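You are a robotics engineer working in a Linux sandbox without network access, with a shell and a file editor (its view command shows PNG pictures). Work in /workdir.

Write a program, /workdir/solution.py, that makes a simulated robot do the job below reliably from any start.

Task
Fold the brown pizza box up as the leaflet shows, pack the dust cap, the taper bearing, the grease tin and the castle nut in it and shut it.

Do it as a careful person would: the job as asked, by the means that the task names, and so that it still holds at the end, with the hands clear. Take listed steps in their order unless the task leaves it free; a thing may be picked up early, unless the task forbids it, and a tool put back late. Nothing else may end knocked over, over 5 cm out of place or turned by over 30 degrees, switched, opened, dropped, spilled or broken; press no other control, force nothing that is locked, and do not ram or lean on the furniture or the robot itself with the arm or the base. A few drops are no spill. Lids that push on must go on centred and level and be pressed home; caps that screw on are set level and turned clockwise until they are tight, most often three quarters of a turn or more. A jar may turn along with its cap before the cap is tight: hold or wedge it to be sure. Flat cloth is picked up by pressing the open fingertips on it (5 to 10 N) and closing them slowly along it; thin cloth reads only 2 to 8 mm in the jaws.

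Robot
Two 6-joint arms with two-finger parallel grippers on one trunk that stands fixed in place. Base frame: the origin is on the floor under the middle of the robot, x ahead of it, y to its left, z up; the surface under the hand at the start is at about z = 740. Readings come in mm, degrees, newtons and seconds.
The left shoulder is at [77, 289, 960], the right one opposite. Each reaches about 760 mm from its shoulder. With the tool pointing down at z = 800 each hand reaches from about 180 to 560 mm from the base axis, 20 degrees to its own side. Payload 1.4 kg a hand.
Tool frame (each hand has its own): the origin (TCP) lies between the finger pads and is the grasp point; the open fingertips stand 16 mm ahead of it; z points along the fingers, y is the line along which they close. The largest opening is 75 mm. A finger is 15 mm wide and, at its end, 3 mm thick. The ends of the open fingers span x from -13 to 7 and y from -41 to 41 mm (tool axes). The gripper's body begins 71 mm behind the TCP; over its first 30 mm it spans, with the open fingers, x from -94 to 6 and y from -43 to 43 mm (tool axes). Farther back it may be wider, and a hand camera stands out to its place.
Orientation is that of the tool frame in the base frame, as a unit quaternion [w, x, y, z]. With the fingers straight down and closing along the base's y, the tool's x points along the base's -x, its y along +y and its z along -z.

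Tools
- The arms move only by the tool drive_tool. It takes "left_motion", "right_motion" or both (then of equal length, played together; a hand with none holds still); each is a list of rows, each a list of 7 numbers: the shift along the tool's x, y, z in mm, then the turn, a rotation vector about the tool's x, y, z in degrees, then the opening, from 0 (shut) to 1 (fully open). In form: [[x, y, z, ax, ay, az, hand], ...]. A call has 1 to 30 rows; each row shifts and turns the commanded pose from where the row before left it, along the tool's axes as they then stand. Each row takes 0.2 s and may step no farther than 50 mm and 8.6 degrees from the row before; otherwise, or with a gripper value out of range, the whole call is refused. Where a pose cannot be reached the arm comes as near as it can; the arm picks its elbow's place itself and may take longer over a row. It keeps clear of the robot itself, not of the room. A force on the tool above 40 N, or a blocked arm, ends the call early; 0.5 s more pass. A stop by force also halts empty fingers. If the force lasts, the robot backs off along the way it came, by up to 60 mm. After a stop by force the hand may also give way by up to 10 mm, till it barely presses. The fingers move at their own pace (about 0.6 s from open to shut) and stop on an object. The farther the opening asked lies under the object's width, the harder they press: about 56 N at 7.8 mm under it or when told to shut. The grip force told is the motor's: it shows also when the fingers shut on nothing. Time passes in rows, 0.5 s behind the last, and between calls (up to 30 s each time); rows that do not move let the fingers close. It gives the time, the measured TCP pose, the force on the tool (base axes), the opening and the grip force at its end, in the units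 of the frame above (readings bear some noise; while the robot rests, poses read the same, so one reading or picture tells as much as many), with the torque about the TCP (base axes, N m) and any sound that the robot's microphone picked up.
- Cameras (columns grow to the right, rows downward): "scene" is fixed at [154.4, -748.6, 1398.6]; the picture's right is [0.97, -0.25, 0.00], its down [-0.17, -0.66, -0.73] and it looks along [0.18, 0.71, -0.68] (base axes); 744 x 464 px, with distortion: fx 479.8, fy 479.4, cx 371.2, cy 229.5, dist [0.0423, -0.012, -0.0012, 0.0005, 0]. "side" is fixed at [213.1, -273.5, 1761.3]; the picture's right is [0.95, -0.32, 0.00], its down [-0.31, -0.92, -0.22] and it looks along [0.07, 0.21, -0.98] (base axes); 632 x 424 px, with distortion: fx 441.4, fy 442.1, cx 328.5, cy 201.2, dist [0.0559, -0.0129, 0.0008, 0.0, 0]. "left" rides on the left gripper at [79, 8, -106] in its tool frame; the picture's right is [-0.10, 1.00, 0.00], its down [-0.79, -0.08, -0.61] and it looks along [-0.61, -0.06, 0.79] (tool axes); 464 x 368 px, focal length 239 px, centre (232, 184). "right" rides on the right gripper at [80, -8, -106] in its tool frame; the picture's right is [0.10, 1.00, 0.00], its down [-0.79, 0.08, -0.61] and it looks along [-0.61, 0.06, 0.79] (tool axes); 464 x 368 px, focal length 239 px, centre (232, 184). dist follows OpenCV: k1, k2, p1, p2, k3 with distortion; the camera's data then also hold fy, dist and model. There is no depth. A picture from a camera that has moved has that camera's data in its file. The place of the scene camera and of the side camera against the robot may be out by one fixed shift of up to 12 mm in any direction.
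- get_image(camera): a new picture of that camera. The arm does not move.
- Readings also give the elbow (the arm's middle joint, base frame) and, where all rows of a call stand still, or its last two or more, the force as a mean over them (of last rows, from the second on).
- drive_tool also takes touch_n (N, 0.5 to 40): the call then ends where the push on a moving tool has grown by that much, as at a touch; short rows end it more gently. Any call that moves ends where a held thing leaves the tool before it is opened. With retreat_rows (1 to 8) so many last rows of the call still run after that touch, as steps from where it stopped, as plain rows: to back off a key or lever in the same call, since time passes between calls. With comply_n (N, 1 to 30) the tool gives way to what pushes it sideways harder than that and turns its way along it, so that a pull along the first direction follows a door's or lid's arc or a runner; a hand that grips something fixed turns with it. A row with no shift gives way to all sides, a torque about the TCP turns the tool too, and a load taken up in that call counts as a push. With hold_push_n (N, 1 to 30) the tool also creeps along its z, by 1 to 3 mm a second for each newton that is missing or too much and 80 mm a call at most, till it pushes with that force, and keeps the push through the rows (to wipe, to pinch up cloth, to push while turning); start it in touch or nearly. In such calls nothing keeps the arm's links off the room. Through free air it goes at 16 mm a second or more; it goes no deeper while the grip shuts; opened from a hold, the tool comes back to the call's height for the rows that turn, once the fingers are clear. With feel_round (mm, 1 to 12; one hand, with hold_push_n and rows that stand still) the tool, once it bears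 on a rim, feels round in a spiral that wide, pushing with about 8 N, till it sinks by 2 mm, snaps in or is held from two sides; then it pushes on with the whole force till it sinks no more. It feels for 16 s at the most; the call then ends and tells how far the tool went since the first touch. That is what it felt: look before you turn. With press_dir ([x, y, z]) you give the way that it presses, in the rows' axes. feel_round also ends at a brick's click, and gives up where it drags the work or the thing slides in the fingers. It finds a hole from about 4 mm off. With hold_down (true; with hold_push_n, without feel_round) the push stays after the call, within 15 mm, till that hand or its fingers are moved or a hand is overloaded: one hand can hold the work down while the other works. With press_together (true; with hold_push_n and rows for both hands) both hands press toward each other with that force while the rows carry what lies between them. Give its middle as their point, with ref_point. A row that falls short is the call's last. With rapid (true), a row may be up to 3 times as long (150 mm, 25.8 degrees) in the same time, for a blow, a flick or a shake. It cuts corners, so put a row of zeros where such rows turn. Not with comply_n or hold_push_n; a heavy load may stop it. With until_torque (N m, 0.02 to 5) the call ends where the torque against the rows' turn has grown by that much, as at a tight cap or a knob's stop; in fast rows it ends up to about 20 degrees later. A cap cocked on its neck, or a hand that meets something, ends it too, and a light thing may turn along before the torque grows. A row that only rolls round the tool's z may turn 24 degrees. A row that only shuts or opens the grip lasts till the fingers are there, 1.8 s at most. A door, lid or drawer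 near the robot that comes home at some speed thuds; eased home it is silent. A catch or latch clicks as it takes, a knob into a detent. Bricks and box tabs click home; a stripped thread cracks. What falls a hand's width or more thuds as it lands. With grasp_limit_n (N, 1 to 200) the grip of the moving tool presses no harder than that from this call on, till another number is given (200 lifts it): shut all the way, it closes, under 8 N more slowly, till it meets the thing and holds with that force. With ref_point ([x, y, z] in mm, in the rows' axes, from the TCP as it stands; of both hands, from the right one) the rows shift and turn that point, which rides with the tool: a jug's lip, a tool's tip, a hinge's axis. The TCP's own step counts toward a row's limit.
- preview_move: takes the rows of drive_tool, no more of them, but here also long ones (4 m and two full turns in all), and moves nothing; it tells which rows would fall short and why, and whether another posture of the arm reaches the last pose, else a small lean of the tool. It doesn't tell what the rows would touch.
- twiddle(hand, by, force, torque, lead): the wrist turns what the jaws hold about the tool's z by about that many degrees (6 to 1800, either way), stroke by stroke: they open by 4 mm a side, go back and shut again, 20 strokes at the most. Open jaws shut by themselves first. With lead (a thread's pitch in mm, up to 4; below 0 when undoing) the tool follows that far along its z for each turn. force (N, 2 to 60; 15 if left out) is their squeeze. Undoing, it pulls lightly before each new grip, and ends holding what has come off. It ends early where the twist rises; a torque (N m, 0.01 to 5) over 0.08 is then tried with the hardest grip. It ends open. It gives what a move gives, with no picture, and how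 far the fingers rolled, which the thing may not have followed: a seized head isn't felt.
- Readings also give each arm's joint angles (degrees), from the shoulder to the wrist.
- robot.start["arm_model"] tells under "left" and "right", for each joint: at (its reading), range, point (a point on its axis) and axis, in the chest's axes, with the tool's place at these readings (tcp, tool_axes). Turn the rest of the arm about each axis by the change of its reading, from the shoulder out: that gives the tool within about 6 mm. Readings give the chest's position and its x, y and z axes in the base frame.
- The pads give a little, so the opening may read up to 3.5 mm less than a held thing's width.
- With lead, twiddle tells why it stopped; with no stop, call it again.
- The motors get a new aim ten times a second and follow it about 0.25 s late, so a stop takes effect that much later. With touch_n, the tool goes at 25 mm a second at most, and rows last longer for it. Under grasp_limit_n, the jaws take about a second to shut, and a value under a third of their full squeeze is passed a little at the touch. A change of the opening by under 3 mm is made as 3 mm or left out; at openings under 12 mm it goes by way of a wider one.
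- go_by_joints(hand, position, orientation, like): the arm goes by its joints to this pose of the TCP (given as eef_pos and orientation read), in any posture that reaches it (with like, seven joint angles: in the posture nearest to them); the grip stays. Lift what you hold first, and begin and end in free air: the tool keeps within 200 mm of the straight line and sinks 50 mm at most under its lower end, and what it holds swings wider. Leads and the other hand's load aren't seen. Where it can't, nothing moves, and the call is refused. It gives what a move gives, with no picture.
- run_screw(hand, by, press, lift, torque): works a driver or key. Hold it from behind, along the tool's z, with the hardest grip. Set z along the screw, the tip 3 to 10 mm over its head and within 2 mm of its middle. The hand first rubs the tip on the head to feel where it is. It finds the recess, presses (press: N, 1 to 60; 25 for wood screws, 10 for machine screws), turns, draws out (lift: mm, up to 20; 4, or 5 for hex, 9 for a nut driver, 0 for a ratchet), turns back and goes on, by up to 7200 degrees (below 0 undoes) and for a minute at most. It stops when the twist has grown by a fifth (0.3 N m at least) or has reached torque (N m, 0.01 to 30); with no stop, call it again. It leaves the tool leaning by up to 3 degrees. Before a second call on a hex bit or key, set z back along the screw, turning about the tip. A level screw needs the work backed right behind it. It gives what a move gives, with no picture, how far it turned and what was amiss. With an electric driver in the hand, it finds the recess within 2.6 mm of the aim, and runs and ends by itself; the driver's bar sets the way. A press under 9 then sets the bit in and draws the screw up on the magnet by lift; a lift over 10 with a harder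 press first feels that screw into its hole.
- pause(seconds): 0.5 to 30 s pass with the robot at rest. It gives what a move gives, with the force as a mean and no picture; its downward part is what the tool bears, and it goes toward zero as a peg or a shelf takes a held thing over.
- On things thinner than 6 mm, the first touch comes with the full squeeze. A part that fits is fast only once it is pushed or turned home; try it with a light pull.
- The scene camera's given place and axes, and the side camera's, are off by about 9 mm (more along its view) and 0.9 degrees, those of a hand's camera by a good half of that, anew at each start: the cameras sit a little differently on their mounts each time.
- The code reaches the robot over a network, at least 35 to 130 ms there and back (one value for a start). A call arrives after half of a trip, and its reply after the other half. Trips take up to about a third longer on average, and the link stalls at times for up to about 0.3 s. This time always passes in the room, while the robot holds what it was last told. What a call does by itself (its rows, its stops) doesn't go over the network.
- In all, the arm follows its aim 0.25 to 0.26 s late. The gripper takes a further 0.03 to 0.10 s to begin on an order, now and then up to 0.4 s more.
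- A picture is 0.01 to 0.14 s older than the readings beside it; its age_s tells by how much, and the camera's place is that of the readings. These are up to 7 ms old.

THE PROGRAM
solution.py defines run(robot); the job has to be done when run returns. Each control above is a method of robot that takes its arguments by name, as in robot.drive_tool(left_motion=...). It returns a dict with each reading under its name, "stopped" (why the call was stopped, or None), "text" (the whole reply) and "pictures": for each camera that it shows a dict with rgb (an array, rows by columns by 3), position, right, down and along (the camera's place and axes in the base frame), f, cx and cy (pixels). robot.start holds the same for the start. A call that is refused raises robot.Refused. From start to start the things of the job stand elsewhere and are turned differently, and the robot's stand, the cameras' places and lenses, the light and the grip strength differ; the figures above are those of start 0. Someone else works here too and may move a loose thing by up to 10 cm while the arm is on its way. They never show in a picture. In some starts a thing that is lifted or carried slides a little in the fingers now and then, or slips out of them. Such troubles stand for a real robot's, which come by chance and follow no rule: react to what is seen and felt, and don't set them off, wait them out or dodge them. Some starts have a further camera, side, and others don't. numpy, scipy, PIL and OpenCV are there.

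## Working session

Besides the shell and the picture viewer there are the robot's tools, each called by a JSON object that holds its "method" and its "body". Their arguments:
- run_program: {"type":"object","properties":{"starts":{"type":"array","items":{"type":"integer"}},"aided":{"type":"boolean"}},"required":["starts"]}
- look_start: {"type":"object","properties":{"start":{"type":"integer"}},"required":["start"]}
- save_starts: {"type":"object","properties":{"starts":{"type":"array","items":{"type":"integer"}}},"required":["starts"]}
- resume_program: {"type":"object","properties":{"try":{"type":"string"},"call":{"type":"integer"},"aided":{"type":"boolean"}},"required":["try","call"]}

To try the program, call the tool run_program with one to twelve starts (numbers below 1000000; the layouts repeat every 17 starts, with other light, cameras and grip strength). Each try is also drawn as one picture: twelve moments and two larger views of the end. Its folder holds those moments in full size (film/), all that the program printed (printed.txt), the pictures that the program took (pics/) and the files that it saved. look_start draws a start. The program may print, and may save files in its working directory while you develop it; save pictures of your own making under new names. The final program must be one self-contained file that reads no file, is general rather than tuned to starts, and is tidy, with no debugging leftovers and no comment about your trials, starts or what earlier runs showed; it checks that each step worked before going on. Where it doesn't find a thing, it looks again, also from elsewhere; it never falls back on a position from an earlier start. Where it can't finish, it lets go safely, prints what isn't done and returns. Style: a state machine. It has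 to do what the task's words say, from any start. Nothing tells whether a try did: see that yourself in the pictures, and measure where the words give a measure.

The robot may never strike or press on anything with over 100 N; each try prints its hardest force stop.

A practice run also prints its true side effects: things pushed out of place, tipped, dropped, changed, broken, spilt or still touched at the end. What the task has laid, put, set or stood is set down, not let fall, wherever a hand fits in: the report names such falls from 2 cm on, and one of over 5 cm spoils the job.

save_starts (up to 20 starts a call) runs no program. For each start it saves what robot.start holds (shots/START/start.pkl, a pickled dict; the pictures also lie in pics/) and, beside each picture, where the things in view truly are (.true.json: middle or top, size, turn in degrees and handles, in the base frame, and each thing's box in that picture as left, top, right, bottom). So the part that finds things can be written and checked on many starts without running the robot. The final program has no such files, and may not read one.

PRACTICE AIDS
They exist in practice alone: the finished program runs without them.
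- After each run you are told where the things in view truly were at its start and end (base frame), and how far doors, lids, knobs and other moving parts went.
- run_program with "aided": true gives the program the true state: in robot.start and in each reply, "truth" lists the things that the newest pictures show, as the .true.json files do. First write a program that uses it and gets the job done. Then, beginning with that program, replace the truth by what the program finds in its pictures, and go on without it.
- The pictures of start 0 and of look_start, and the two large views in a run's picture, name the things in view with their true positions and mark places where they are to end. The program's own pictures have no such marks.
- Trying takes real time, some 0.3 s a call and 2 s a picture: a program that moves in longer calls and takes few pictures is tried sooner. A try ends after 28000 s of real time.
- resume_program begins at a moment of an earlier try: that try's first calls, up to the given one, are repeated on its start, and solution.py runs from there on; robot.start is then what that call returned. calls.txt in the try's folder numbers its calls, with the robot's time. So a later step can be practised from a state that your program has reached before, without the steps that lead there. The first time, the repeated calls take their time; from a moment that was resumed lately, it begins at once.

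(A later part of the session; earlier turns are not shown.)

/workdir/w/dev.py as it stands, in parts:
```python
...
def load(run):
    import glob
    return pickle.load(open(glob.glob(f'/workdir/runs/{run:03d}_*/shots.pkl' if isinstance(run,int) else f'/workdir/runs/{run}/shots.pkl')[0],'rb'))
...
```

{"method": "run_program", "body": {"starts": [19,20,17,18,21,23,27,28], "aided": true}}

```text
start 19: the program ran to its end; ended at 746 s after 371 calls; force stops 0; side effects: none; picture: runs/072_start19/film.png
truly, at the start (base frame, mm): brown pizza box middle [309.0, 12.0, 741.0], turned 7.0 degrees; dust cap middle [199.0, -262.0, 749.0], turned -176.0 degrees; brown pizza box inside top [309.0, 13.0, 743.0], turned 7.0 degrees; taper bearing middle [291.0, -305.0, 749.0], turned -65.0 degrees; grease tin middle [279.0, 434.0, 749.0], turned 55.0 degrees; castle nut middle [410.0, 352.0, 749.0], turned 17.0 degrees; brown pizza box front wall middle [322.0, -102.0, 741.0], turned to -0.0 degrees (shut 90.0, open 0.0); brown pizza box wall top middle [326.0, -131.0, 741.0], turned to -0.0 degrees (shut 90.0, open 0.0); brown pizza box inner wall middle [329.0, -159.0, 741.0], turned to -0.0 degrees (shut 90.0, open 0.0); brown pizza box left front ear middle [214.0, -115.0, 741.0], turned to -0.0 degrees (shut 90.0, open 0.0); brown pizza box right front ear middle [431.0, -90.0, 741.0], turned to -0.0 degrees (shut 90.0, open 0.0); brown pizza box back wall middle [295.0, 126.0, 741.0], turned to -0.0 degrees (shut 90.0, open 0.0); brown pizza box left side middle [200.0, -1.0, 741.0], turned to 0.0 degrees (shut 90.0, open 0.0); brown pizza box right side middle [418.0, 25.0, 741.0], turned to 0.0 degrees (shut 90.0, open 0.0); brown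 pizza box lid middle [283.0, 234.0, 741.0], turned to 0.0 degrees (shut 90.0, open 0.0); brown pizza box right back ear middle [404.0, 138.0, 741.0], turned to 0.0 degrees (shut 90.0, open 0.0)
truly, at the end (base frame, mm): brown pizza box middle [384.0, -49.0, 742.0], turned 7.0 degrees; dust cap middle [369.0, -414.0, 749.0], turned 178.0 degrees; brown pizza box inside top [384.0, -47.0, 743.0], turned 7.0 degrees; taper bearing middle [266.0, -418.0, 749.0], turned -78.0 degrees; grease tin middle [279.0, 434.0, 749.0], turned 55.0 degrees; castle nut middle [376.0, 412.0, 749.0], turned 28.0 degrees; brown pizza box lid flap middle [345.0, 278.0, 742.0], turned to 0.0 degrees (shut 90.0, open 0.0); brown pizza box left front ear middle [290.0, -176.0, 742.0], turned to 0.0 degrees (shut 90.0, open 0.0); brown pizza box inner wall middle [405.0, -220.0, 742.0], turned to 0.0 degrees (shut 90.0, open 0.0); brown pizza box wall top middle [402.0, -191.0, 742.0], turned to -0.0 degrees (shut 90.0, open 0.0); brown pizza box left lid wing middle [258.0, 165.0, 742.0], turned to 0.0 degrees (shut 90.0, open 0.0); brown pizza box lid middle [357.0, 174.0, 741.0], turned to -0.0 degrees (shut 90.0, open 0.0); brown pizza box front wall middle [398.0, -163.0, 742.0], turned to 0.0 degrees (shut 90.0, open 0.0); brown pizza box right lid wing middle [456.0, 189.0, 742.0], turned to 0.0 degrees (shut 90.0, open 0.0); brown pizza box left side middle [276.0, -62.0, 742.0], turned to 0.0 degrees (shut 90.0, open 0.0); brown pizza box right front ear middle [507.0, -150.0, 742.0], turned to 0.0 degrees (shut 90.0, open 0.0)
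truly, parts that move: brown pizza box front wall turns from 90 (shut) to 0 (open) degrees: -0 at the start, -0 to -0 on the way, 0 at the end; brown pizza box wall top turns from 90 (shut) to 0 (open) degrees: -0 at the start, -0 to -0 on the way, -0 at the end; brown pizza box inner wall turns from 90 (shut) to 0 (open) degrees: -0 at the start, -0 to -0 on the way, 0 at the end; brown pizza box left front ear turns from 90 (shut) to 0 (open) degrees: -0 at the start, -0 to -0 on the way, 0 at the end; brown pizza box right front ear turns from 90 (shut) to 0 (open) degrees: -0 at the start, -0 to -0 on the way, 0 at the end; brown pizza box back wall turns from 90 (shut) to 0 (open) degrees: -0 at the start, -0 to -0 on the way, 0 at the end; brown pizza box left side turns from 90 (shut) to 0 (open) degrees: 0 at the start, 0 to 0.2 on the way, 0 at the end; brown pizza box right side turns from 90 (shut) to 0 (open) degrees: 0 at the start, 0 to 0 on the way, 0 at the end

#0 finding t0 cal20 edge 170 foot 564 cap-6,3 bea-1,3 tin-0,1 nut0,0 
#75 clearing t136 nut1,2 
!clearing: right hand out of reach, approached as far as the arm can: row 6 (row 6: the arm would meet the robot's body; short by 6.0 mm and 0.0 degrees) cap1,1 bea-2,2 
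#120 placing t211 [131 307 6 6] [147 360 -46 5] [162 369 -55 5] [177 372 -57 5] [192 373 -58 5] cal40 
#235 sides t451 closed6(2 w50 F6) rolled0(-4 w13 F3) [250] [265 382 -56 6] [280 382 -56 6] [295 382 -56 6] [310 381 -56 6] [325 382 -56 6] [340 381 -56 6] [355 381 -56 6] [370 382 -56 6] 
!sides: 12 tries at the box's place have failed 
!Not done: fold the sides up, fold the ears in, roll the front wall over, fold the back wall up, fold the wings in, fold the flap in, pack the parts, shut the lid. 
end #371 t746 cpu40

start 20: the program ran to its end; ended at 625 s after 317 calls; force stops 0; side effects: none; picture: runs/072_start20/film.png
truly, at the start (base frame, mm): brown pizza box middle [530.0, -97.0, 741.0], turned 21.0 degrees; dust cap middle [521.0, -421.0, 749.0], turned -79.0 degrees; brown pizza box inside top [530.0, -95.0, 743.0], turned 21.0 degrees; taper bearing middle [678.0, -329.0, 749.0], turned 164.0 degrees; grease tin middle [432.0, 371.0, 749.0], turned -6.0 degrees; castle nut middle [602.0, 299.0, 749.0], turned 162.0 degrees; brown pizza box lid flap middle [412.0, 210.0, 741.0], turned to 0.0 degrees (shut 90.0, open 0.0); brown pizza box left front ear middle [470.0, -243.0, 741.0], turned to -0.0 degrees (shut 90.0, open 0.0); brown pizza box left lid wing middle [356.0, 80.0, 741.0], turned to 0.0 degrees (shut 90.0, open 0.0); brown pizza box lid middle [450.0, 113.0, 741.0], turned to 0.0 degrees (shut 90.0, open 0.0); brown pizza box left side middle [428.0, -136.0, 741.0], turned to 0.0 degrees (shut 90.0, open 0.0)
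truly, at the end (base frame, mm): brown pizza box middle [397.0, -54.0, 742.0], turned 13.0 degrees; dust cap middle [521.0, -421.0, 749.0], turned -79.0 degrees; brown pizza box inside top [397.0, -53.0, 743.0], turned 13.0 degrees; taper bearing middle [380.0, -422.0, 749.0], turned 145.0 degrees; grease tin middle [378.0, 402.0, 750.0], turned 1.0 degrees; castle nut middle [450.0, 461.0, 749.0], turned -175.0 degrees; brown pizza box lid flap middle [323.0, 266.0, 741.0], turned to 0.0 degrees (shut 90.0, open 0.0); brown pizza box left front ear middle [317.0, -191.0, 742.0], turned to 0.0 degrees (shut 90.0, open 0.0); brown pizza box lid middle [347.0, 164.0, 741.0], turned to 0.0 degrees (shut 90.0, open 0.0); brown pizza box inner wall middle [436.0, -222.0, 742.0], turned to -0.0 degrees (shut 90.0, open 0.0); brown pizza box wall top middle [430.0, -194.0, 742.0], turned to -0.0 degrees (shut 90.0, open 0.0); brown pizza box left lid wing middle [249.0, 145.0, 742.0], turned to 0.0 degrees (shut 90.0, open 0.0); brown pizza box right lid wing middle [443.0, 190.0, 742.0], turned to 0.0 degrees (shut 90.0, open 0.0); brown pizza box front wall middle [423.0, -166.0, 742.0], turned to 0.1 degrees (shut 90.0, open 0.0); brown pizza box left side middle [291.0, -79.0, 742.0], turned to 0.1 degrees (shut 90.0, open 0.0); brown pizza box back wall middle [371.0, 57.0, 741.0], turned to -0.0 degrees (shut 90.0, open 0.0)
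truly, parts that move: brown pizza box lid flap turns from 90 (shut) to 0 (open) degrees: 0 at the start, 0 to 0 on the way, 0 at the end; brown pizza box left front ear turns from 90 (shut) to 0 (open) degrees: -0 at the start, -0 to -0 on the way, 0 at the end; brown pizza box left lid wing turns from 90 (shut) to 0 (open) degrees: 0 at the start, 0 to 0 on the way, 0 at the end; brown pizza box lid turns from 90 (shut) to 0 (open) degrees: 0 at the start, 0 to 0 on the way, 0 at the end; brown pizza box left side turns from 90 (shut) to 0 (open) degrees: 0 at the start, 0 to 0.1 on the way, 0.1 at the end; brown pizza box right lid wing turns from 90 (shut) to 0 (open) degrees: 0 at the start, 0 to 0 on the way, 0 at the end; brown pizza box left back ear turns from 90 (shut) to 0 (open) degrees: 0 at the start, 0 to 0.1 on the way, 0 at the end; brown pizza box back wall turns from 90 (shut) to 0 (open) degrees: -0 at the start, -0 to -0 on the way, -0 at the end

#0 finding t0 cal20 edge 302 foot 750 cap0,2 bea-4,2 tin2,-1 nut-0,1 
#75 clearing t131 tin1,2 nut1,1 bea-3,2 
#118 placing t205 [129 519 -95 21] [145 407 -62 15] [161 389 -55 13] [178 387 -54 13] [194 387 -54 13] [209 387 -54 13] [225 386 -53 13] [240 386 -53 13] [255 386 -53 13] [270 385 -53 13] [285 386 -54 13] [300 385 -53 13] [315 385 -53 13] 
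!placing: 12 tries at the box's place have failed 
!Not done: bring the blank within reach, fold the sides up, fold the ears in, roll the front wall over, fold the back wall up, fold the wings in, fold the flap in, pack th 
end #317 t625 cpu31

start 17: the program ran to its end; ended at 604 s after 315 calls; force stops 0; side effects: none; picture: runs/072_start17/film.png
truly, at the start (base frame, mm): brown pizza box middle [449.0, -31.0, 741.0], turned 13.0 degrees; dust cap middle [270.0, -410.0, 749.0], turned 45.0 degrees; brown pizza box inside top [449.0, -29.0, 743.0], turned 13.0 degrees; taper bearing middle [244.0, -315.0, 749.0], turned 17.0 degrees; grease tin middle [298.0, 372.0, 749.0], turned -105.0 degrees; castle nut middle [219.0, 212.0, 749.0], turned -19.0 degrees; brown pizza box left front ear middle [369.0, -168.0, 741.0], turned to -0.0 degrees (shut 90.0, open 0.0); brown pizza box left back ear middle [316.0, 55.0, 741.0], turned to 0.0 degrees (shut 90.0, open 0.0); brown pizza box left lid wing middle [300.0, 167.0, 741.0], turned to 0.0 degrees (shut 90.0, open 0.0); brown pizza box left side middle [343.0, -56.0, 741.0], turned to 0.0 degrees (shut 90.0, open 0.0); brown pizza box back wall middle [423.0, 81.0, 741.0], turned to -0.0 degrees (shut 90.0, open 0.0); brown pizza box lid middle [397.0, 187.0, 741.0], turned to 0.0 degrees (shut 90.0, open 0.0); brown pizza box front wall middle [476.0, -143.0, 741.0], turned to -0.0 degrees (shut 90.0, open 0.0); brown pizza box wall top middle [482.0, -171.0, 741.0], turned to -0.0 degrees (shut 90.0, open 0.0); brown pizza box inner wall middle [489.0, -199.0, 741.0], turned to 0.0 degrees (shut 90.0, open 0.0); brown pizza box lid flap middle [373.0, 289.0, 741.0], turned to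 0.0 degrees (shut 90.0, open 0.0)
truly, at the end (base frame, mm): brown pizza box middle [393.0, -50.0, 742.0], turned 7.0 degrees; dust cap middle [270.0, -410.0, 749.0], turned 45.0 degrees; brown pizza box inside top [393.0, -48.0, 743.0], turned 7.0 degrees; taper bearing middle [383.0, -418.0, 749.0], turned -1.0 degrees; grease tin middle [376.0, 406.0, 750.0], turned -133.0 degrees; castle nut middle [272.0, 405.0, 749.0], turned 42.0 degrees; brown pizza box lid flap middle [351.0, 276.0, 742.0], turned to 0.0 degrees (shut 90.0, open 0.0); brown pizza box left front ear middle [300.0, -178.0, 742.0], turned to 0.0 degrees (shut 90.0, open 0.0); brown pizza box inner wall middle [415.0, -221.0, 742.0], turned to -0.0 degrees (shut 90.0, open 0.0); brown pizza box lid middle [365.0, 172.0, 741.0], turned to 0.0 degrees (shut 90.0, open 0.0); brown pizza box left lid wing middle [266.0, 163.0, 742.0], turned to 0.0 degrees (shut 90.0, open 0.0); brown pizza box wall top middle [412.0, -193.0, 742.0], turned to -0.0 degrees (shut 90.0, open 0.0); brown pizza box front wall middle [408.0, -164.0, 742.0], turned to 0.1 degrees (shut 90.0, open 0.0); brown pizza box right lid wing middle [463.0, 188.0, 742.0], turned to 0.0 degrees (shut 90.0, open 0.0); brown pizza box left side middle [285.0, -64.0, 742.0], turned to 0.0 degrees (shut 90.0, open 0.0); brown pizza box back wall middle [379.0, 64.0, 741.0], turned to -0.0 degrees (shut 90.0, open 0.0)
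truly, parts that move: brown pizza box left front ear turns from 90 (shut) to 0 (open) degrees: -0 at the start, -0 to -0 on the way, 0 at the end; brown pizza box left back ear turns from 90 (shut) to 0 (open) degrees: 0 at the start, 0 to 0 on the way, 0 at the end; brown pizza box left lid wing turns from 90 (shut) to 0 (open) degrees: 0 at the start, 0 to 0 on the way, 0 at the end; brown pizza box left side turns from 90 (shut) to 0 (open) degrees: 0 at the start, 0 to 0 on the way, 0 at the end; brown pizza box back wall turns from 90 (shut) to 0 (open) degrees: -0 at the start, -0 to -0 on the way, -0 at the end; brown pizza box lid turns from 90 (shut) to 0 (open) degrees: 0 at the start, 0 to 0 on the way, 0 at the end; brown pizza box front wall turns from 90 (shut) to 0 (open) degrees: -0 at the start, -0 to 0.1 on the way, 0.1 at the end; brown pizza box wall top turns from 90 (shut) to 0 (open) degrees: -0 at the start, -0 to -0 on the way, -0 at the end

#0 finding t0 cal20 edge 146 foot 618 cap-3,6 bea-4,5 tin3,3 nut-0,3 
#75 clearing t130 tin4,3 bea-4,4 nut1,3 
#119 placing t202 [129 438 -34 13] [145 384 -52 7] [161 384 -52 7] [177 383 -52 7] [192 383 -53 7] [208 383 -52 7] [223 383 -52 7] [238 383 -53 7] [253 382 -53 7] [268 382 -53 7] [283 382 -53 7] [298 382 -53 7] [313 382 -52 7] 
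!placing: 12 tries at the box's place have failed 
!Not done: bring the blank within reach, fold the sides up, fold the ears in, roll the front wall over, fold the back wall up, fold the wings in, fold the flap in, pack th 
end #315 t604 cpu28

start 18: the program ran to its end; ended at 662 s after 353 calls; force stops 0; side effects: none; picture: runs/072_start18/film.png
truly, at the start (base frame, mm): brown pizza box middle [509.0, 107.0, 741.0], turned -22.0 degrees; dust cap middle [426.0, -381.0, 749.0], turned 60.0 degrees; brown pizza box inside top [510.0, 108.0, 743.0], turned -22.0 degrees; taper bearing middle [372.0, -290.0, 749.0], turned -95.0 degrees; grease tin middle [276.0, 409.0, 749.0], turned -59.0 degrees; castle nut middle [406.0, 390.0, 749.0], turned 60.0 degrees; brown pizza box left side middle [408.0, 148.0, 741.0], turned to 0.0 degrees (shut 90.0, open 0.0); brown pizza box inner wall middle [444.0, -53.0, 741.0], turned to -0.0 degrees (shut 90.0, open 0.0); brown pizza box left back ear middle [451.0, 254.0, 741.0], turned to 0.0 degrees (shut 90.0, open 0.0); brown pizza box left front ear middle [364.0, 42.0, 741.0], turned to -0.0 degrees (shut 90.0, open 0.0); brown pizza box wall top middle [455.0, -26.0, 741.0], turned to -0.0 degrees (shut 90.0, open 0.0); brown pizza box front wall middle [466.0, 0.0, 741.0], turned to -0.0 degrees (shut 90.0, open 0.0); brown pizza box left lid wing middle [504.0, 355.0, 741.0], turned to 0.0 degrees (shut 90.0, open 0.0); brown pizza box back wall middle [553.0, 213.0, 741.0], turned to -0.0 degrees (shut 90.0, open 0.0); brown pizza box right front ear middle [567.0, -41.0, 741.0], turned to -0.0 degrees (shut 90.0, open 0.0); brown pizza box lid middle [594.0, 314.0, 741.0], turned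 to 0.0 degrees (shut 90.0, open 0.0)
truly, at the end (base frame, mm): brown pizza box middle [369.0, -71.0, 742.0], turned -16.0 degrees; dust cap middle [410.0, -456.0, 749.0], turned 59.0 degrees; brown pizza box inside top [369.0, -69.0, 743.0], turned -16.0 degrees; taper bearing middle [343.0, -483.0, 749.0], turned -138.0 degrees; grease tin middle [276.0, 409.0, 749.0], turned -59.0 degrees; castle nut middle [371.0, 403.0, 749.0], turned 49.0 degrees; brown pizza box inner wall middle [323.0, -237.0, 742.0], turned to -0.0 degrees (shut 90.0, open 0.0); brown pizza box wall top middle [331.0, -210.0, 742.0], turned to -0.0 degrees (shut 90.0, open 0.0); brown pizza box front wall middle [338.0, -182.0, 742.0], turned to 0.0 degrees (shut 90.0, open 0.0); brown pizza box left lid wing middle [334.0, 175.0, 742.0], turned to 0.0 degrees (shut 90.0, open 0.0); brown pizza box lid flap middle [457.0, 246.0, 742.0], turned to 0.0 degrees (shut 90.0, open 0.0); brown pizza box left front ear middle [233.0, -153.0, 742.0], turned to 0.0 degrees (shut 90.0, open 0.0); brown pizza box right front ear middle [444.0, -211.0, 742.0], turned to 0.0 degrees (shut 90.0, open 0.0); brown pizza box lid middle [429.0, 145.0, 741.0], turned to -0.0 degrees (shut 90.0, open 0.0); brown pizza box left back ear middle [294.0, 68.0, 742.0], turned to 0.0 degrees (shut 90.0, open 0.0); brown pizza box left side middle [263.0, -42.0, 742.0], turned to 0.0 degrees (shut 90.0, open 0.0)
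truly, parts that move: brown pizza box left side turns from 90 (shut) to 0 (open) degrees: 0 at the start, 0 to 0 on the way, 0 at the end; brown pizza box inner wall turns from 90 (shut) to 0 (open) degrees: -0 at the start, -0 to -0 on the way, -0 at the end; brown pizza box left back ear turns from 90 (shut) to 0 (open) degrees: 0 at the start, 0 to 0 on the way, 0 at the end; brown pizza box left front ear turns from 90 (shut) to 0 (open) degrees: -0 at the start, -0 to -0 on the way, 0 at the end; brown pizza box wall top turns from 90 (shut) to 0 (open) degrees: -0 at the start, -0 to -0 on the way, -0 at the end; brown pizza box front wall turns from 90 (shut) to 0 (open) degrees: -0 at the start, -0 to 0.1 on the way, 0 at the end; brown pizza box left lid wing turns from 90 (shut) to 0 (open) degrees: 0 at the start, 0 to 0 on the way, 0 at the end; brown pizza box back wall turns from 90 (shut) to 0 (open) degrees: -0 at the start, -0 to -0 on the way, -0 at the end

#0 finding t0 cal20 edge 260 foot 720 cap1,3 bea2,1 tin-6,-3 nut-3,-4 
#75 clearing t135 cap-0,0 
!clearing: stopped in row 5 (right hand): the held thing left the tool cap1,1 
!clearing: the dust cap is not in the jaws bea-0,-0 nut-3,0 
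#129 placing t221 [139 501 107 -22] [156 382 -27 -16] [177 364 -70 -15] [193 364 -71 -15] [212 364 -70 -15] [227 364 -70 -15] [244 364 -71 -15] [263 364 -70 -15] [280 364 -71 -15] [298 364 -71 -15] [315 363 -71 -15] [333 363 -71 -15] [351 363 -71 -15] 
!placing: 12 tries at the box's place have failed 
!Not done: bring the blank within reach, fold the sides up, fold the ears in, roll the front wall over, fold the back wall up, fold the wings in, fold the flap in, pack th 
end #353 t662 cpu28

start 21: the program ran to its end; ended at 658 s after 314 calls; force stops 0; side effects: none; picture: runs/072_start21/film.png
truly, at the start (base frame, mm): brown pizza box middle [456.0, -7.0, 741.0], turned -154.0 degrees; dust cap middle [431.0, -377.0, 749.0], turned -32.0 degrees; brown pizza box inside top [457.0, -8.0, 743.0], turned -154.0 degrees; taper bearing middle [329.0, -306.0, 749.0], turned -135.0 degrees; grease tin middle [431.0, 392.0, 749.0], turned -56.0 degrees; castle nut middle [329.0, 240.0, 749.0], turned 177.0 degrees; brown pizza box right back ear middle [407.0, -157.0, 741.0], turned to 0.0 degrees (shut 90.0, open 0.0); brown pizza box right side middle [357.0, -55.0, 741.0], turned to 0.0 degrees (shut 90.0, open 0.0); brown pizza box right lid wing middle [466.0, -255.0, 741.0], turned to 0.0 degrees (shut 90.0, open 0.0); brown pizza box back wall middle [506.0, -110.0, 741.0], turned to -0.0 degrees (shut 90.0, open 0.0); brown pizza box right front ear middle [307.0, 49.0, 741.0], turned to -0.0 degrees (shut 90.0, open 0.0); brown pizza box lid middle [554.0, -209.0, 741.0], turned to 0.0 degrees (shut 90.0, open 0.0); brown pizza box inner wall middle [381.0, 148.0, 741.0], turned to 0.0 degrees (shut 90.0, open 0.0); brown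 pizza box wall top middle [393.0, 123.0, 741.0], turned to -0.0 degrees (shut 90.0, open 0.0); brown pizza box front wall middle [406.0, 97.0, 741.0], turned to -0.0 degrees (shut 90.0, open 0.0); brown pizza box left back ear middle [604.0, -62.0, 741.0], turned to 0.0 degrees (shut 90.0, open 0.0)
truly, at the end (base frame, mm): brown pizza box middle [355.0, 48.0, 742.0], turned -158.0 degrees; dust cap middle [349.0, -411.0, 749.0], turned -42.0 degrees; brown pizza box inside top [356.0, 46.0, 743.0], turned -158.0 degrees; taper bearing middle [420.0, -475.0, 749.0], turned -159.0 degrees; grease tin middle [431.0, 392.0, 749.0], turned -56.0 degrees; castle nut middle [330.0, 412.0, 749.0], turned -148.0 degrees; brown pizza box inner wall middle [291.0, 208.0, 742.0], turned to -0.0 degrees (shut 90.0, open 0.0); brown pizza box wall top middle [302.0, 181.0, 742.0], turned to 0.0 degrees (shut 90.0, open 0.0); brown pizza box right lid wing middle [348.0, -200.0, 742.0], turned to 0.0 degrees (shut 90.0, open 0.0); brown pizza box front wall middle [313.0, 155.0, 742.0], turned to 0.0 degrees (shut 90.0, open 0.0); brown pizza box left front ear middle [414.0, 196.0, 742.0], turned to 0.0 degrees (shut 90.0, open 0.0); brown pizza box lid flap middle [478.0, -257.0, 742.0], turned to 0.0 degrees (shut 90.0, open 0.0); brown pizza box right front ear middle [211.0, 114.0, 742.0], turned to 0.0 degrees (shut 90.0, open 0.0); brown pizza box right back ear middle [296.0, -99.0, 742.0], turned to 0.0 degrees (shut 90.0, open 0.0); brown pizza box lid middle [439.0, -160.0, 741.0], turned to 0.0 degrees (shut 90.0, open 0.0); brown pizza box left side middle [457.0, 89.0, 742.0], turned to 0.0 degrees (shut 90.0, open 0.0)
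truly, parts that move: brown pizza box right back ear turns from 90 (shut) to 0 (open) degrees: 0 at the start, 0 to 0 on the way, 0 at the end; brown pizza box right side turns from 90 (shut) to 0 (open) degrees: 0 at the start, 0 to 0 on the way, 0 at the end; brown pizza box right lid wing turns from 90 (shut) to 0 (open) degrees: 0 at the start, 0 to 0 on the way, 0 at the end; brown pizza box back wall turns from 90 (shut) to 0 (open) degrees: -0 at the start, -0 to -0 on the way, -0 at the end; brown pizza box right front ear turns from 90 (shut) to 0 (open) degrees: -0 at the start, -0 to -0 on the way, 0 at the end; brown pizza box lid turns from 90 (shut) to 0 (open) degrees: 0 at the start, 0 to 0 on the way, 0 at the end; brown pizza box inner wall turns from 90 (shut) to 0 (open) degrees: 0 at the start, 0 to 0 on the way, -0 at the end; brown pizza box wall top turns from 90 (shut) to 0 (open) degrees: -0 at the start, -0 to -0 on the way, 0 at the end

#0 finding t0 cal20 edge 272 foot 678 cap0,1 bea-3,-0 tin3,2 nut-1,2 
#75 clearing t138 nut-1,1 cap1,2 bea-2,1 
#118 placing t208 [128 468 3 27] [145 381 62 22] [161 368 66 23] [177 367 66 23] [192 367 65 23] [207 367 65 23] [222 367 65 23] [237 367 65 23] [252 367 65 23] [267 367 63 23] [282 366 61 23] [297 366 58 23] [312 366 58 22] 
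!placing: 12 tries at the box's place have failed 
!Not done: bring the blank within reach, fold the sides up, fold the ears in, roll the front wall over, fold the back wall up, fold the wings in, fold the flap in, pack th 
end #314 t658 cpu48

start 23: the program ran to its end; ended at 619 s after 312 calls; force stops 0; side effects: none; picture: runs/072_start23/film.png
truly, at the start (base frame, mm): brown pizza box middle [416.0, -185.0, 741.0], turned 19.0 degrees; dust cap middle [338.0, -495.0, 749.0], turned -120.0 degrees; brown pizza box inside top [416.0, -183.0, 743.0], turned 19.0 degrees; taper bearing middle [653.0, -376.0, 749.0], turned -35.0 degrees; grease tin middle [288.0, 312.0, 749.0], turned 45.0 degrees; castle nut middle [299.0, 388.0, 749.0], turned -168.0 degrees; brown pizza box left lid wing middle [249.0, -1.0, 741.0], turned to 0.0 degrees (shut 90.0, open 0.0); brown pizza box lid flap middle [311.0, 127.0, 741.0], turned to 0.0 degrees (shut 90.0, open 0.0); brown pizza box lid middle [344.0, 28.0, 741.0], turned to 0.0 degrees (shut 90.0, open 0.0); brown pizza box left side middle [313.0, -220.0, 741.0], turned to 0.0 degrees (shut 90.0, open 0.0); brown pizza box left front ear middle [350.0, -329.0, 741.0], turned to -0.0 degrees (shut 90.0, open 0.0); brown pizza box left back ear middle [276.0, -112.0, 741.0], turned to 0.0 degrees (shut 90.0, open 0.0); brown pizza box right lid wing middle [437.0, 63.0, 741.0], turned to 0.0 degrees (shut 90.0, open 0.0); brown pizza box back wall middle [380.0, -76.0, 741.0], turned to -0.0 degrees (shut 90.0, open 0.0); brown pizza box front wall middle [453.0, -293.0, 741.0], turned to -0.0 degrees (shut 90.0, open 0.0); brown pizza box wall top middle [463.0, -321.0, 741.0], turned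 to -0.0 degrees (shut 90.0, open 0.0)
truly, at the end (base frame, mm): brown pizza box middle [381.0, -71.0, 742.0], turned 13.0 degrees; dust cap middle [338.0, -495.0, 749.0], turned -120.0 degrees; brown pizza box inside top [380.0, -69.0, 743.0], turned 13.0 degrees; taper bearing middle [435.0, -454.0, 749.0], turned -45.0 degrees; grease tin middle [394.0, 401.0, 750.0], turned 14.0 degrees; brown pizza box lid flap middle [306.0, 250.0, 741.0], turned to 0.0 degrees (shut 90.0, open 0.0); brown pizza box left front ear middle [300.0, -207.0, 742.0], turned to 0.0 degrees (shut 90.0, open 0.0); brown pizza box inner wall middle [420.0, -238.0, 742.0], turned to -0.0 degrees (shut 90.0, open 0.0); brown pizza box wall top middle [413.0, -210.0, 742.0], turned to -0.0 degrees (shut 90.0, open 0.0); brown pizza box lid middle [330.0, 148.0, 742.0], turned to -0.0 degrees (shut 90.0, open 0.0); brown pizza box front wall middle [407.0, -182.0, 742.0], turned to 0.0 degrees (shut 90.0, open 0.0); brown pizza box right lid wing middle [426.0, 174.0, 742.0], turned to 0.0 degrees (shut 90.0, open 0.0); brown pizza box left lid wing middle [232.0, 128.0, 742.0], turned to 0.0 degrees (shut 90.0, open 0.0); brown pizza box left side middle [274.0, -96.0, 742.0], turned to 0.0 degrees (shut 90.0, open 0.0); brown pizza box right front ear middle [513.0, -158.0, 742.0], turned to 0.0 degrees (shut 90.0, open 0.0); brown pizza box back wall middle [355.0, 41.0, 742.0], turned to 0.0 degrees (shut 90.0, open 0.0)
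truly, parts that move: brown pizza box left lid wing turns from 90 (shut) to 0 (open) degrees: 0 at the start, 0 to 0 on the way, 0 at the end; brown pizza box lid flap turns from 90 (shut) to 0 (open) degrees: 0 at the start, 0 to 0 on the way, 0 at the end; brown pizza box lid turns from 90 (shut) to 0 (open) degrees: 0 at the start, 0 to 0 on the way, -0 at the end; brown pizza box left side turns from 90 (shut) to 0 (open) degrees: 0 at the start, 0 to 0 on the way, 0 at the end; brown pizza box left front ear turns from 90 (shut) to 0 (open) degrees: -0 at the start, -0 to -0 on the way, 0 at the end; brown pizza box left back ear turns from 90 (shut) to 0 (open) degrees: 0 at the start, 0 to 0 on the way, 0 at the end; brown pizza box right lid wing turns from 90 (shut) to 0 (open) degrees: 0 at the start, 0 to 0 on the way, 0 at the end; brown pizza box back wall turns from 90 (shut) to 0 (open) degrees: -0 at the start, -0 to -0 on the way, 0 at the end

#0 finding t0 cal20 edge 218 foot 642 cap-0,3 bea-2,4 tin-3,2 nut-4,1 
#75 clearing t134 tin-3,0 bea-2,-0 
#104 placing t186 [114 423 -182 19] [131 398 -98 16] [149 389 -73 14] [166 387 -69 14] [185 386 -68 14] [202 386 -67 14] [219 386 -67 14] [234 386 -67 14] [249 386 -67 14] [264 386 -67 14] [279 386 -67 14] [294 386 -67 14] [309 386 -67 14] 
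!placing: 12 tries at the box's place have failed 
!Not done: bring the blank within reach, fold the sides up, fold the ears in, roll the front wall over, fold the back wall up, fold the wings in, fold the flap in, pack th 
end #312 t619 cpu30

start 27: the program ran to its end; ended at 611 s after 316 calls; force stops 0; side effects: none; picture: runs/072_start27/film.png
truly, at the start (base frame, mm): brown pizza box middle [290.0, -5.0, 741.0], turned 18.0 degrees; dust cap middle [380.0, -444.0, 749.0], turned 38.0 degrees; brown pizza box inside top [290.0, -3.0, 743.0], turned 18.0 degrees; taper bearing middle [220.0, -367.0, 749.0], turned -127.0 degrees; grease tin middle [408.0, 328.0, 749.0], turned 16.0 degrees; castle nut middle [522.0, 99.0, 749.0], turned 3.0 degrees; brown pizza box inner wall middle [343.0, -169.0, 741.0], turned to -0.0 degrees (shut 90.0, open 0.0); brown pizza box wall top middle [334.0, -141.0, 741.0], turned to -0.0 degrees (shut 90.0, open 0.0); brown pizza box front wall middle [325.0, -114.0, 741.0], turned to -0.0 degrees (shut 90.0, open 0.0); brown pizza box left front ear middle [221.0, -148.0, 741.0], turned to -0.0 degrees (shut 90.0, open 0.0); brown pizza box back wall middle [255.0, 104.0, 741.0], turned to -0.0 degrees (shut 90.0, open 0.0); brown pizza box right front ear middle [430.0, -80.0, 741.0], turned to -0.0 degrees (shut 90.0, open 0.0); brown pizza box right back ear middle [359.0, 138.0, 741.0], turned to 0.0 degrees (shut 90.0, open 0.0); brown pizza box left back ear middle [151.0, 70.0, 741.0], turned to 0.0 degrees (shut 90.0, open 0.0); brown pizza box lid middle [221.0, 209.0, 741.0], turned to -0.0 degrees (shut 90.0, open 0.0); brown pizza box right side middle [394.0, 29.0, 741.0], turned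 to -0.0 degrees (shut 90.0, open 0.0)
truly, at the end (base frame, mm): brown pizza box middle [376.0, -69.0, 742.0], turned 14.0 degrees; dust cap middle [380.0, -444.0, 749.0], turned 38.0 degrees; brown pizza box inside top [376.0, -68.0, 743.0], turned 14.0 degrees; taper bearing middle [277.0, -425.0, 749.0], turned -133.0 degrees; grease tin middle [440.0, 399.0, 750.0], turned 26.0 degrees; castle nut middle [335.0, 399.0, 749.0], turned 137.0 degrees; brown pizza box lid flap middle [295.0, 250.0, 742.0], turned to 0.0 degrees (shut 90.0, open 0.0); brown pizza box left front ear middle [298.0, -208.0, 742.0], turned to 0.0 degrees (shut 90.0, open 0.0); brown pizza box inner wall middle [418.0, -236.0, 742.0], turned to -0.0 degrees (shut 90.0, open 0.0); brown pizza box lid middle [321.0, 148.0, 741.0], turned to -0.0 degrees (shut 90.0, open 0.0); brown pizza box wall top middle [411.0, -208.0, 742.0], turned to -0.0 degrees (shut 90.0, open 0.0); brown pizza box right lid wing middle [416.0, 176.0, 742.0], turned to 0.0 degrees (shut 90.0, open 0.0); brown pizza box front wall middle [404.0, -180.0, 742.0], turned to 0.0 degrees (shut 90.0, open 0.0); brown pizza box left lid wing middle [224.0, 127.0, 742.0], turned to 0.0 degrees (shut 90.0, open 0.0); brown pizza box left side middle [270.0, -96.0, 742.0], turned to 0.0 degrees (shut 90.0, open 0.0); brown pizza box back wall middle [348.0, 42.0, 742.0], turned to -0.0 degrees (shut 90.0, open 0.0)
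truly, parts that move: brown pizza box inner wall turns from 90 (shut) to 0 (open) degrees: -0 at the start, -0 to -0 on the way, -0 at the end; brown pizza box wall top turns from 90 (shut) to 0 (open) degrees: -0 at the start, -0 to -0 on the way, -0 at the end; brown pizza box front wall turns from 90 (shut) to 0 (open) degrees: -0 at the start, -0 to -0 on the way, 0 at the end; brown pizza box left front ear turns from 90 (shut) to 0 (open) degrees: -0 at the start, -0 to -0 on the way, 0 at the end; brown pizza box back wall turns from 90 (shut) to 0 (open) degrees: -0 at the start, -0 to -0 on the way, -0 at the end; brown pizza box right front ear turns from 90 (shut) to 0 (open) degrees: -0 at the start, -0 to -0 on the way, 0 at the end; brown pizza box right back ear turns from 90 (shut) to 0 (open) degrees: 0 at the start, 0 to 0.1 on the way, 0.1 at the end; brown pizza box left back ear turns from 90 (shut) to 0 (open) degrees: 0 at the start, 0 to 0 on the way, 0 at the end

#0 finding t0 cal17 edge 182 foot 600 cap-2,3 bea-1,4 tin1,0 nut-2,2 
#75 clearing t126 bea-3,3 nut-1,-1 tin2,-0 
#118 placing t199 [128 295 0 19] [145 367 -55 17] [161 381 -63 15] [177 382 -63 15] [193 382 -63 15] [208 382 -63 15] [223 382 -63 15] [238 382 -63 15] [253 382 -63 15] [268 382 -63 15] [283 382 -63 15] [298 382 -63 15] [313 382 -63 15] 
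!placing: 12 tries at the box's place have failed 
!Not done: bring the blank within reach, fold the sides up, fold the ears in, roll the front wall over, fold the back wall up, fold the wings in, fold the flap in, pack th 
end #316 t611 cpu29

start 28: the program ran to its end; ended at 693 s after 354 calls; force stops 0; side effects: none; picture: runs/072_start28/film.png
truly, at the start (base frame, mm): brown pizza box middle [508.0, -46.0, 741.0], turned -167.0 degrees; dust cap middle [365.0, -376.0, 749.0], turned 57.0 degrees; brown pizza box inside top [508.0, -48.0, 743.0], turned -167.0 degrees; taper bearing middle [600.0, -443.0, 749.0], turned -81.0 degrees; grease tin middle [396.0, 357.0, 749.0], turned -97.0 degrees; castle nut middle [314.0, 253.0, 749.0], turned -46.0 degrees; brown pizza box right back ear middle [427.0, -182.0, 741.0], turned to 0.0 degrees (shut 90.0, open 0.0); brown pizza box right side middle [401.0, -71.0, 741.0], turned to 0.0 degrees (shut 90.0, open 0.0); brown pizza box right lid wing middle [462.0, -290.0, 741.0], turned to 0.0 degrees (shut 90.0, open 0.0); brown pizza box back wall middle [533.0, -158.0, 741.0], turned to -0.0 degrees (shut 90.0, open 0.0); brown pizza box right front ear middle [375.0, 42.0, 741.0], turned to -0.0 degrees (shut 90.0, open 0.0); brown pizza box lid middle [558.0, -265.0, 741.0], turned to 0.0 degrees (shut 90.0, open 0.0); brown pizza box front wall middle [482.0, 66.0, 741.0], turned to -0.0 degrees (shut 90.0, open 0.0); brown pizza box wall top middle [476.0, 94.0, 741.0], turned to -0.0 degrees (shut 90.0, open 0.0); brown pizza box inner wall middle [469.0, 122.0, 741.0], turned to 0.0 degrees (shut 90.0, open 0.0); brown pizza box left back ear middle [640.0, -133.0, 741.0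], turned to 0.0 degrees (shut 90.0, open 0.0)
truly, at the end (base frame, mm): brown pizza box middle [365.0, 68.0, 742.0], turned -170.0 degrees; dust cap middle [367.0, -401.0, 749.0], turned 53.0 degrees; brown pizza box inside top [365.0, 66.0, 743.0], turned -170.0 degrees; taper bearing middle [439.0, -459.0, 749.0], turned -89.0 degrees; grease tin middle [429.0, 424.0, 750.0], turned -74.0 degrees; castle nut middle [323.0, 422.0, 749.0], turned -5.0 degrees; brown pizza box inner wall middle [336.0, 237.0, 742.0], turned to -0.0 degrees (shut 90.0, open 0.0); brown pizza box wall top middle [341.0, 209.0, 742.0], turned to -0.0 degrees (shut 90.0, open 0.0); brown pizza box lid flap middle [419.0, -257.0, 742.0], turned to 0.0 degrees (shut 90.0, open 0.0); brown pizza box right lid wing middle [305.0, -173.0, 742.0], turned to 0.0 degrees (shut 90.0, open 0.0); brown pizza box front wall middle [346.0, 181.0, 742.0], turned to 0.0 degrees (shut 90.0, open 0.0); brown pizza box right front ear middle [238.0, 163.0, 742.0], turned to 0.0 degrees (shut 90.0, open 0.0); brown pizza box lid middle [402.0, -153.0, 741.0], turned to -0.0 degrees (shut 90.0, open 0.0); brown pizza box left front ear middle [454.0, 199.0, 742.0], turned to 0.0 degrees (shut 90.0, open 0.0); brown pizza box right back ear middle [276.0, -63.0, 742.0], turned to 0.0 degrees (shut 90.0, open 0.0); brown pizza box left lid wing middle [501.0, -140.0, 742.0], turned to 0.0 degrees (shut 90.0, open 0.0)
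truly, parts that move: brown pizza box right back ear turns from 90 (shut) to 0 (open) degrees: 0 at the start, 0 to 0 on the way, 0 at the end; brown pizza box right side turns from 90 (shut) to 0 (open) degrees: 0 at the start, 0 to 0 on the way, 0 at the end; brown pizza box right lid wing turns from 90 (shut) to 0 (open) degrees: 0 at the start, 0 to 0 on the way, 0 at the end; brown pizza box back wall turns from 90 (shut) to 0 (open) degrees: -0 at the start, -0 to -0 on the way, 0 at the end; brown pizza box right front ear turns from 90 (shut) to 0 (open) degrees: -0 at the start, -0 to -0 on the way, 0 at the end; brown pizza box lid turns from 90 (shut) to 0 (open) degrees: 0 at the start, 0 to 0 on the way, -0 at the end; brown pizza box front wall turns from 90 (shut) to 0 (open) degrees: -0 at the start, -0 to 0.1 on the way, 0 at the end; brown pizza box wall top turns from 90 (shut) to 0 (open) degrees: -0 at the start, -0 to -0 on the way, -0 at the end

#0 finding t0 cal20 edge 266 foot 600 cap1,-1 bea1,-2 tin2,0 nut-1,-1 
#75 clearing t134 nut-1,-0 cap-0,1 bea2,-0 tin2,-0 
!clearing: stopped in row 5 (left hand): the held thing left the tool 
!drawing back: the grease tin has slipped out tin1,0 
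#150 placing t256 [160 512 -51 12] [179 390 39 9] [196 371 64 9] [211 371 64 9] [226 371 64 9] [241 372 64 9] [256 371 64 9] [271 371 64 9] [286 371 65 9] [301 371 65 9] [316 371 65 9] [333 371 65 9] [351 371 65 9] 
!placing: 12 tries at the box's place have failed 
!Not done: bring the blank within reach, fold the sides up, fold the ears in, roll the front wall over, fold the back wall up, fold the wings in, fold the flap in, pack th 
end #354 t693 cpu31
```

```bash
cd /workdir; grep -o 'closed([^)]*) r([^)]*)' runs/06[4-7]*/printed.txt; grep -o 'pick[^)]*)' runs/067*/printed.txt | tr '\n' ' '; python3 - <<'E'
import sys; sys.path.insert(0,'/workdir/w')
from dev import *
for r in ('067_start7','068_start9','072_start19'):
    D=load(r); k=sorted(D['points']); keep=pickle.loads(D['points'][k[-1]])[0]
    for a in keep['body'].arms: print(r,a.name,a.errors)
E
```

```text
runs/067_start7/printed.txt:closed(14 w67 F15) r(8 w20 F11)
pick15(4 w53 F1) pick0(0 w50 F0) pick0(1 w48 F1) pick0(1 w29 F-0) pick0(-0 w50 F12) pick0(0 w48 F9) pick0(-0 w53 F-0) pick0(-0 w29 F-0) 067_start7 left [  0.    0.6   0.   -2.8   1.7  -1.5   5.1  -3.   -3.7   0.1  -1.   -0.    4.9   2.7 -11.5   0.2  -0.2   0. ]
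067_start7 right [ 0.3  0.3  0.3 -6.7  0.3 -1.9 -5.1  3.  -0.1 -0.4 -0.7  0.3 -4.7 -0.2 -3.  -0.1  0.  -0.1]
068_start9 left [  0.1   0.4   0.4  -0.2   0.8   3.4  -2.1  -0.7  -4.6   0.3  -0.9  -0.1 -10.9  -0.6   3.1   0.1  -0.3  -0.1]
068_start9 right [ 0.   0.5  0.3  0.8 -0.7 -4.1  2.1  0.7 -4.3 -0.2 -0.8  0.  -2.2  2.3  5.4 -0.3  0.1 -0.2]
072_start19 left [ 0.4  0.1  1.1 -2.9 -0.5  1.1 -5.4 -2.1 -2.5  0.2 -0.9 -0.4 -3.1 -0.4  1.  -0.4 -0.3 -0. ]
072_start19 right [ 0.1  0.6  0.2  2.6  2.6 -2.2  5.4  2.1 -8.   0.1 -0.9  0.1  0.2 -1.3  0.8  0.1 -0.2 -0.1]
```

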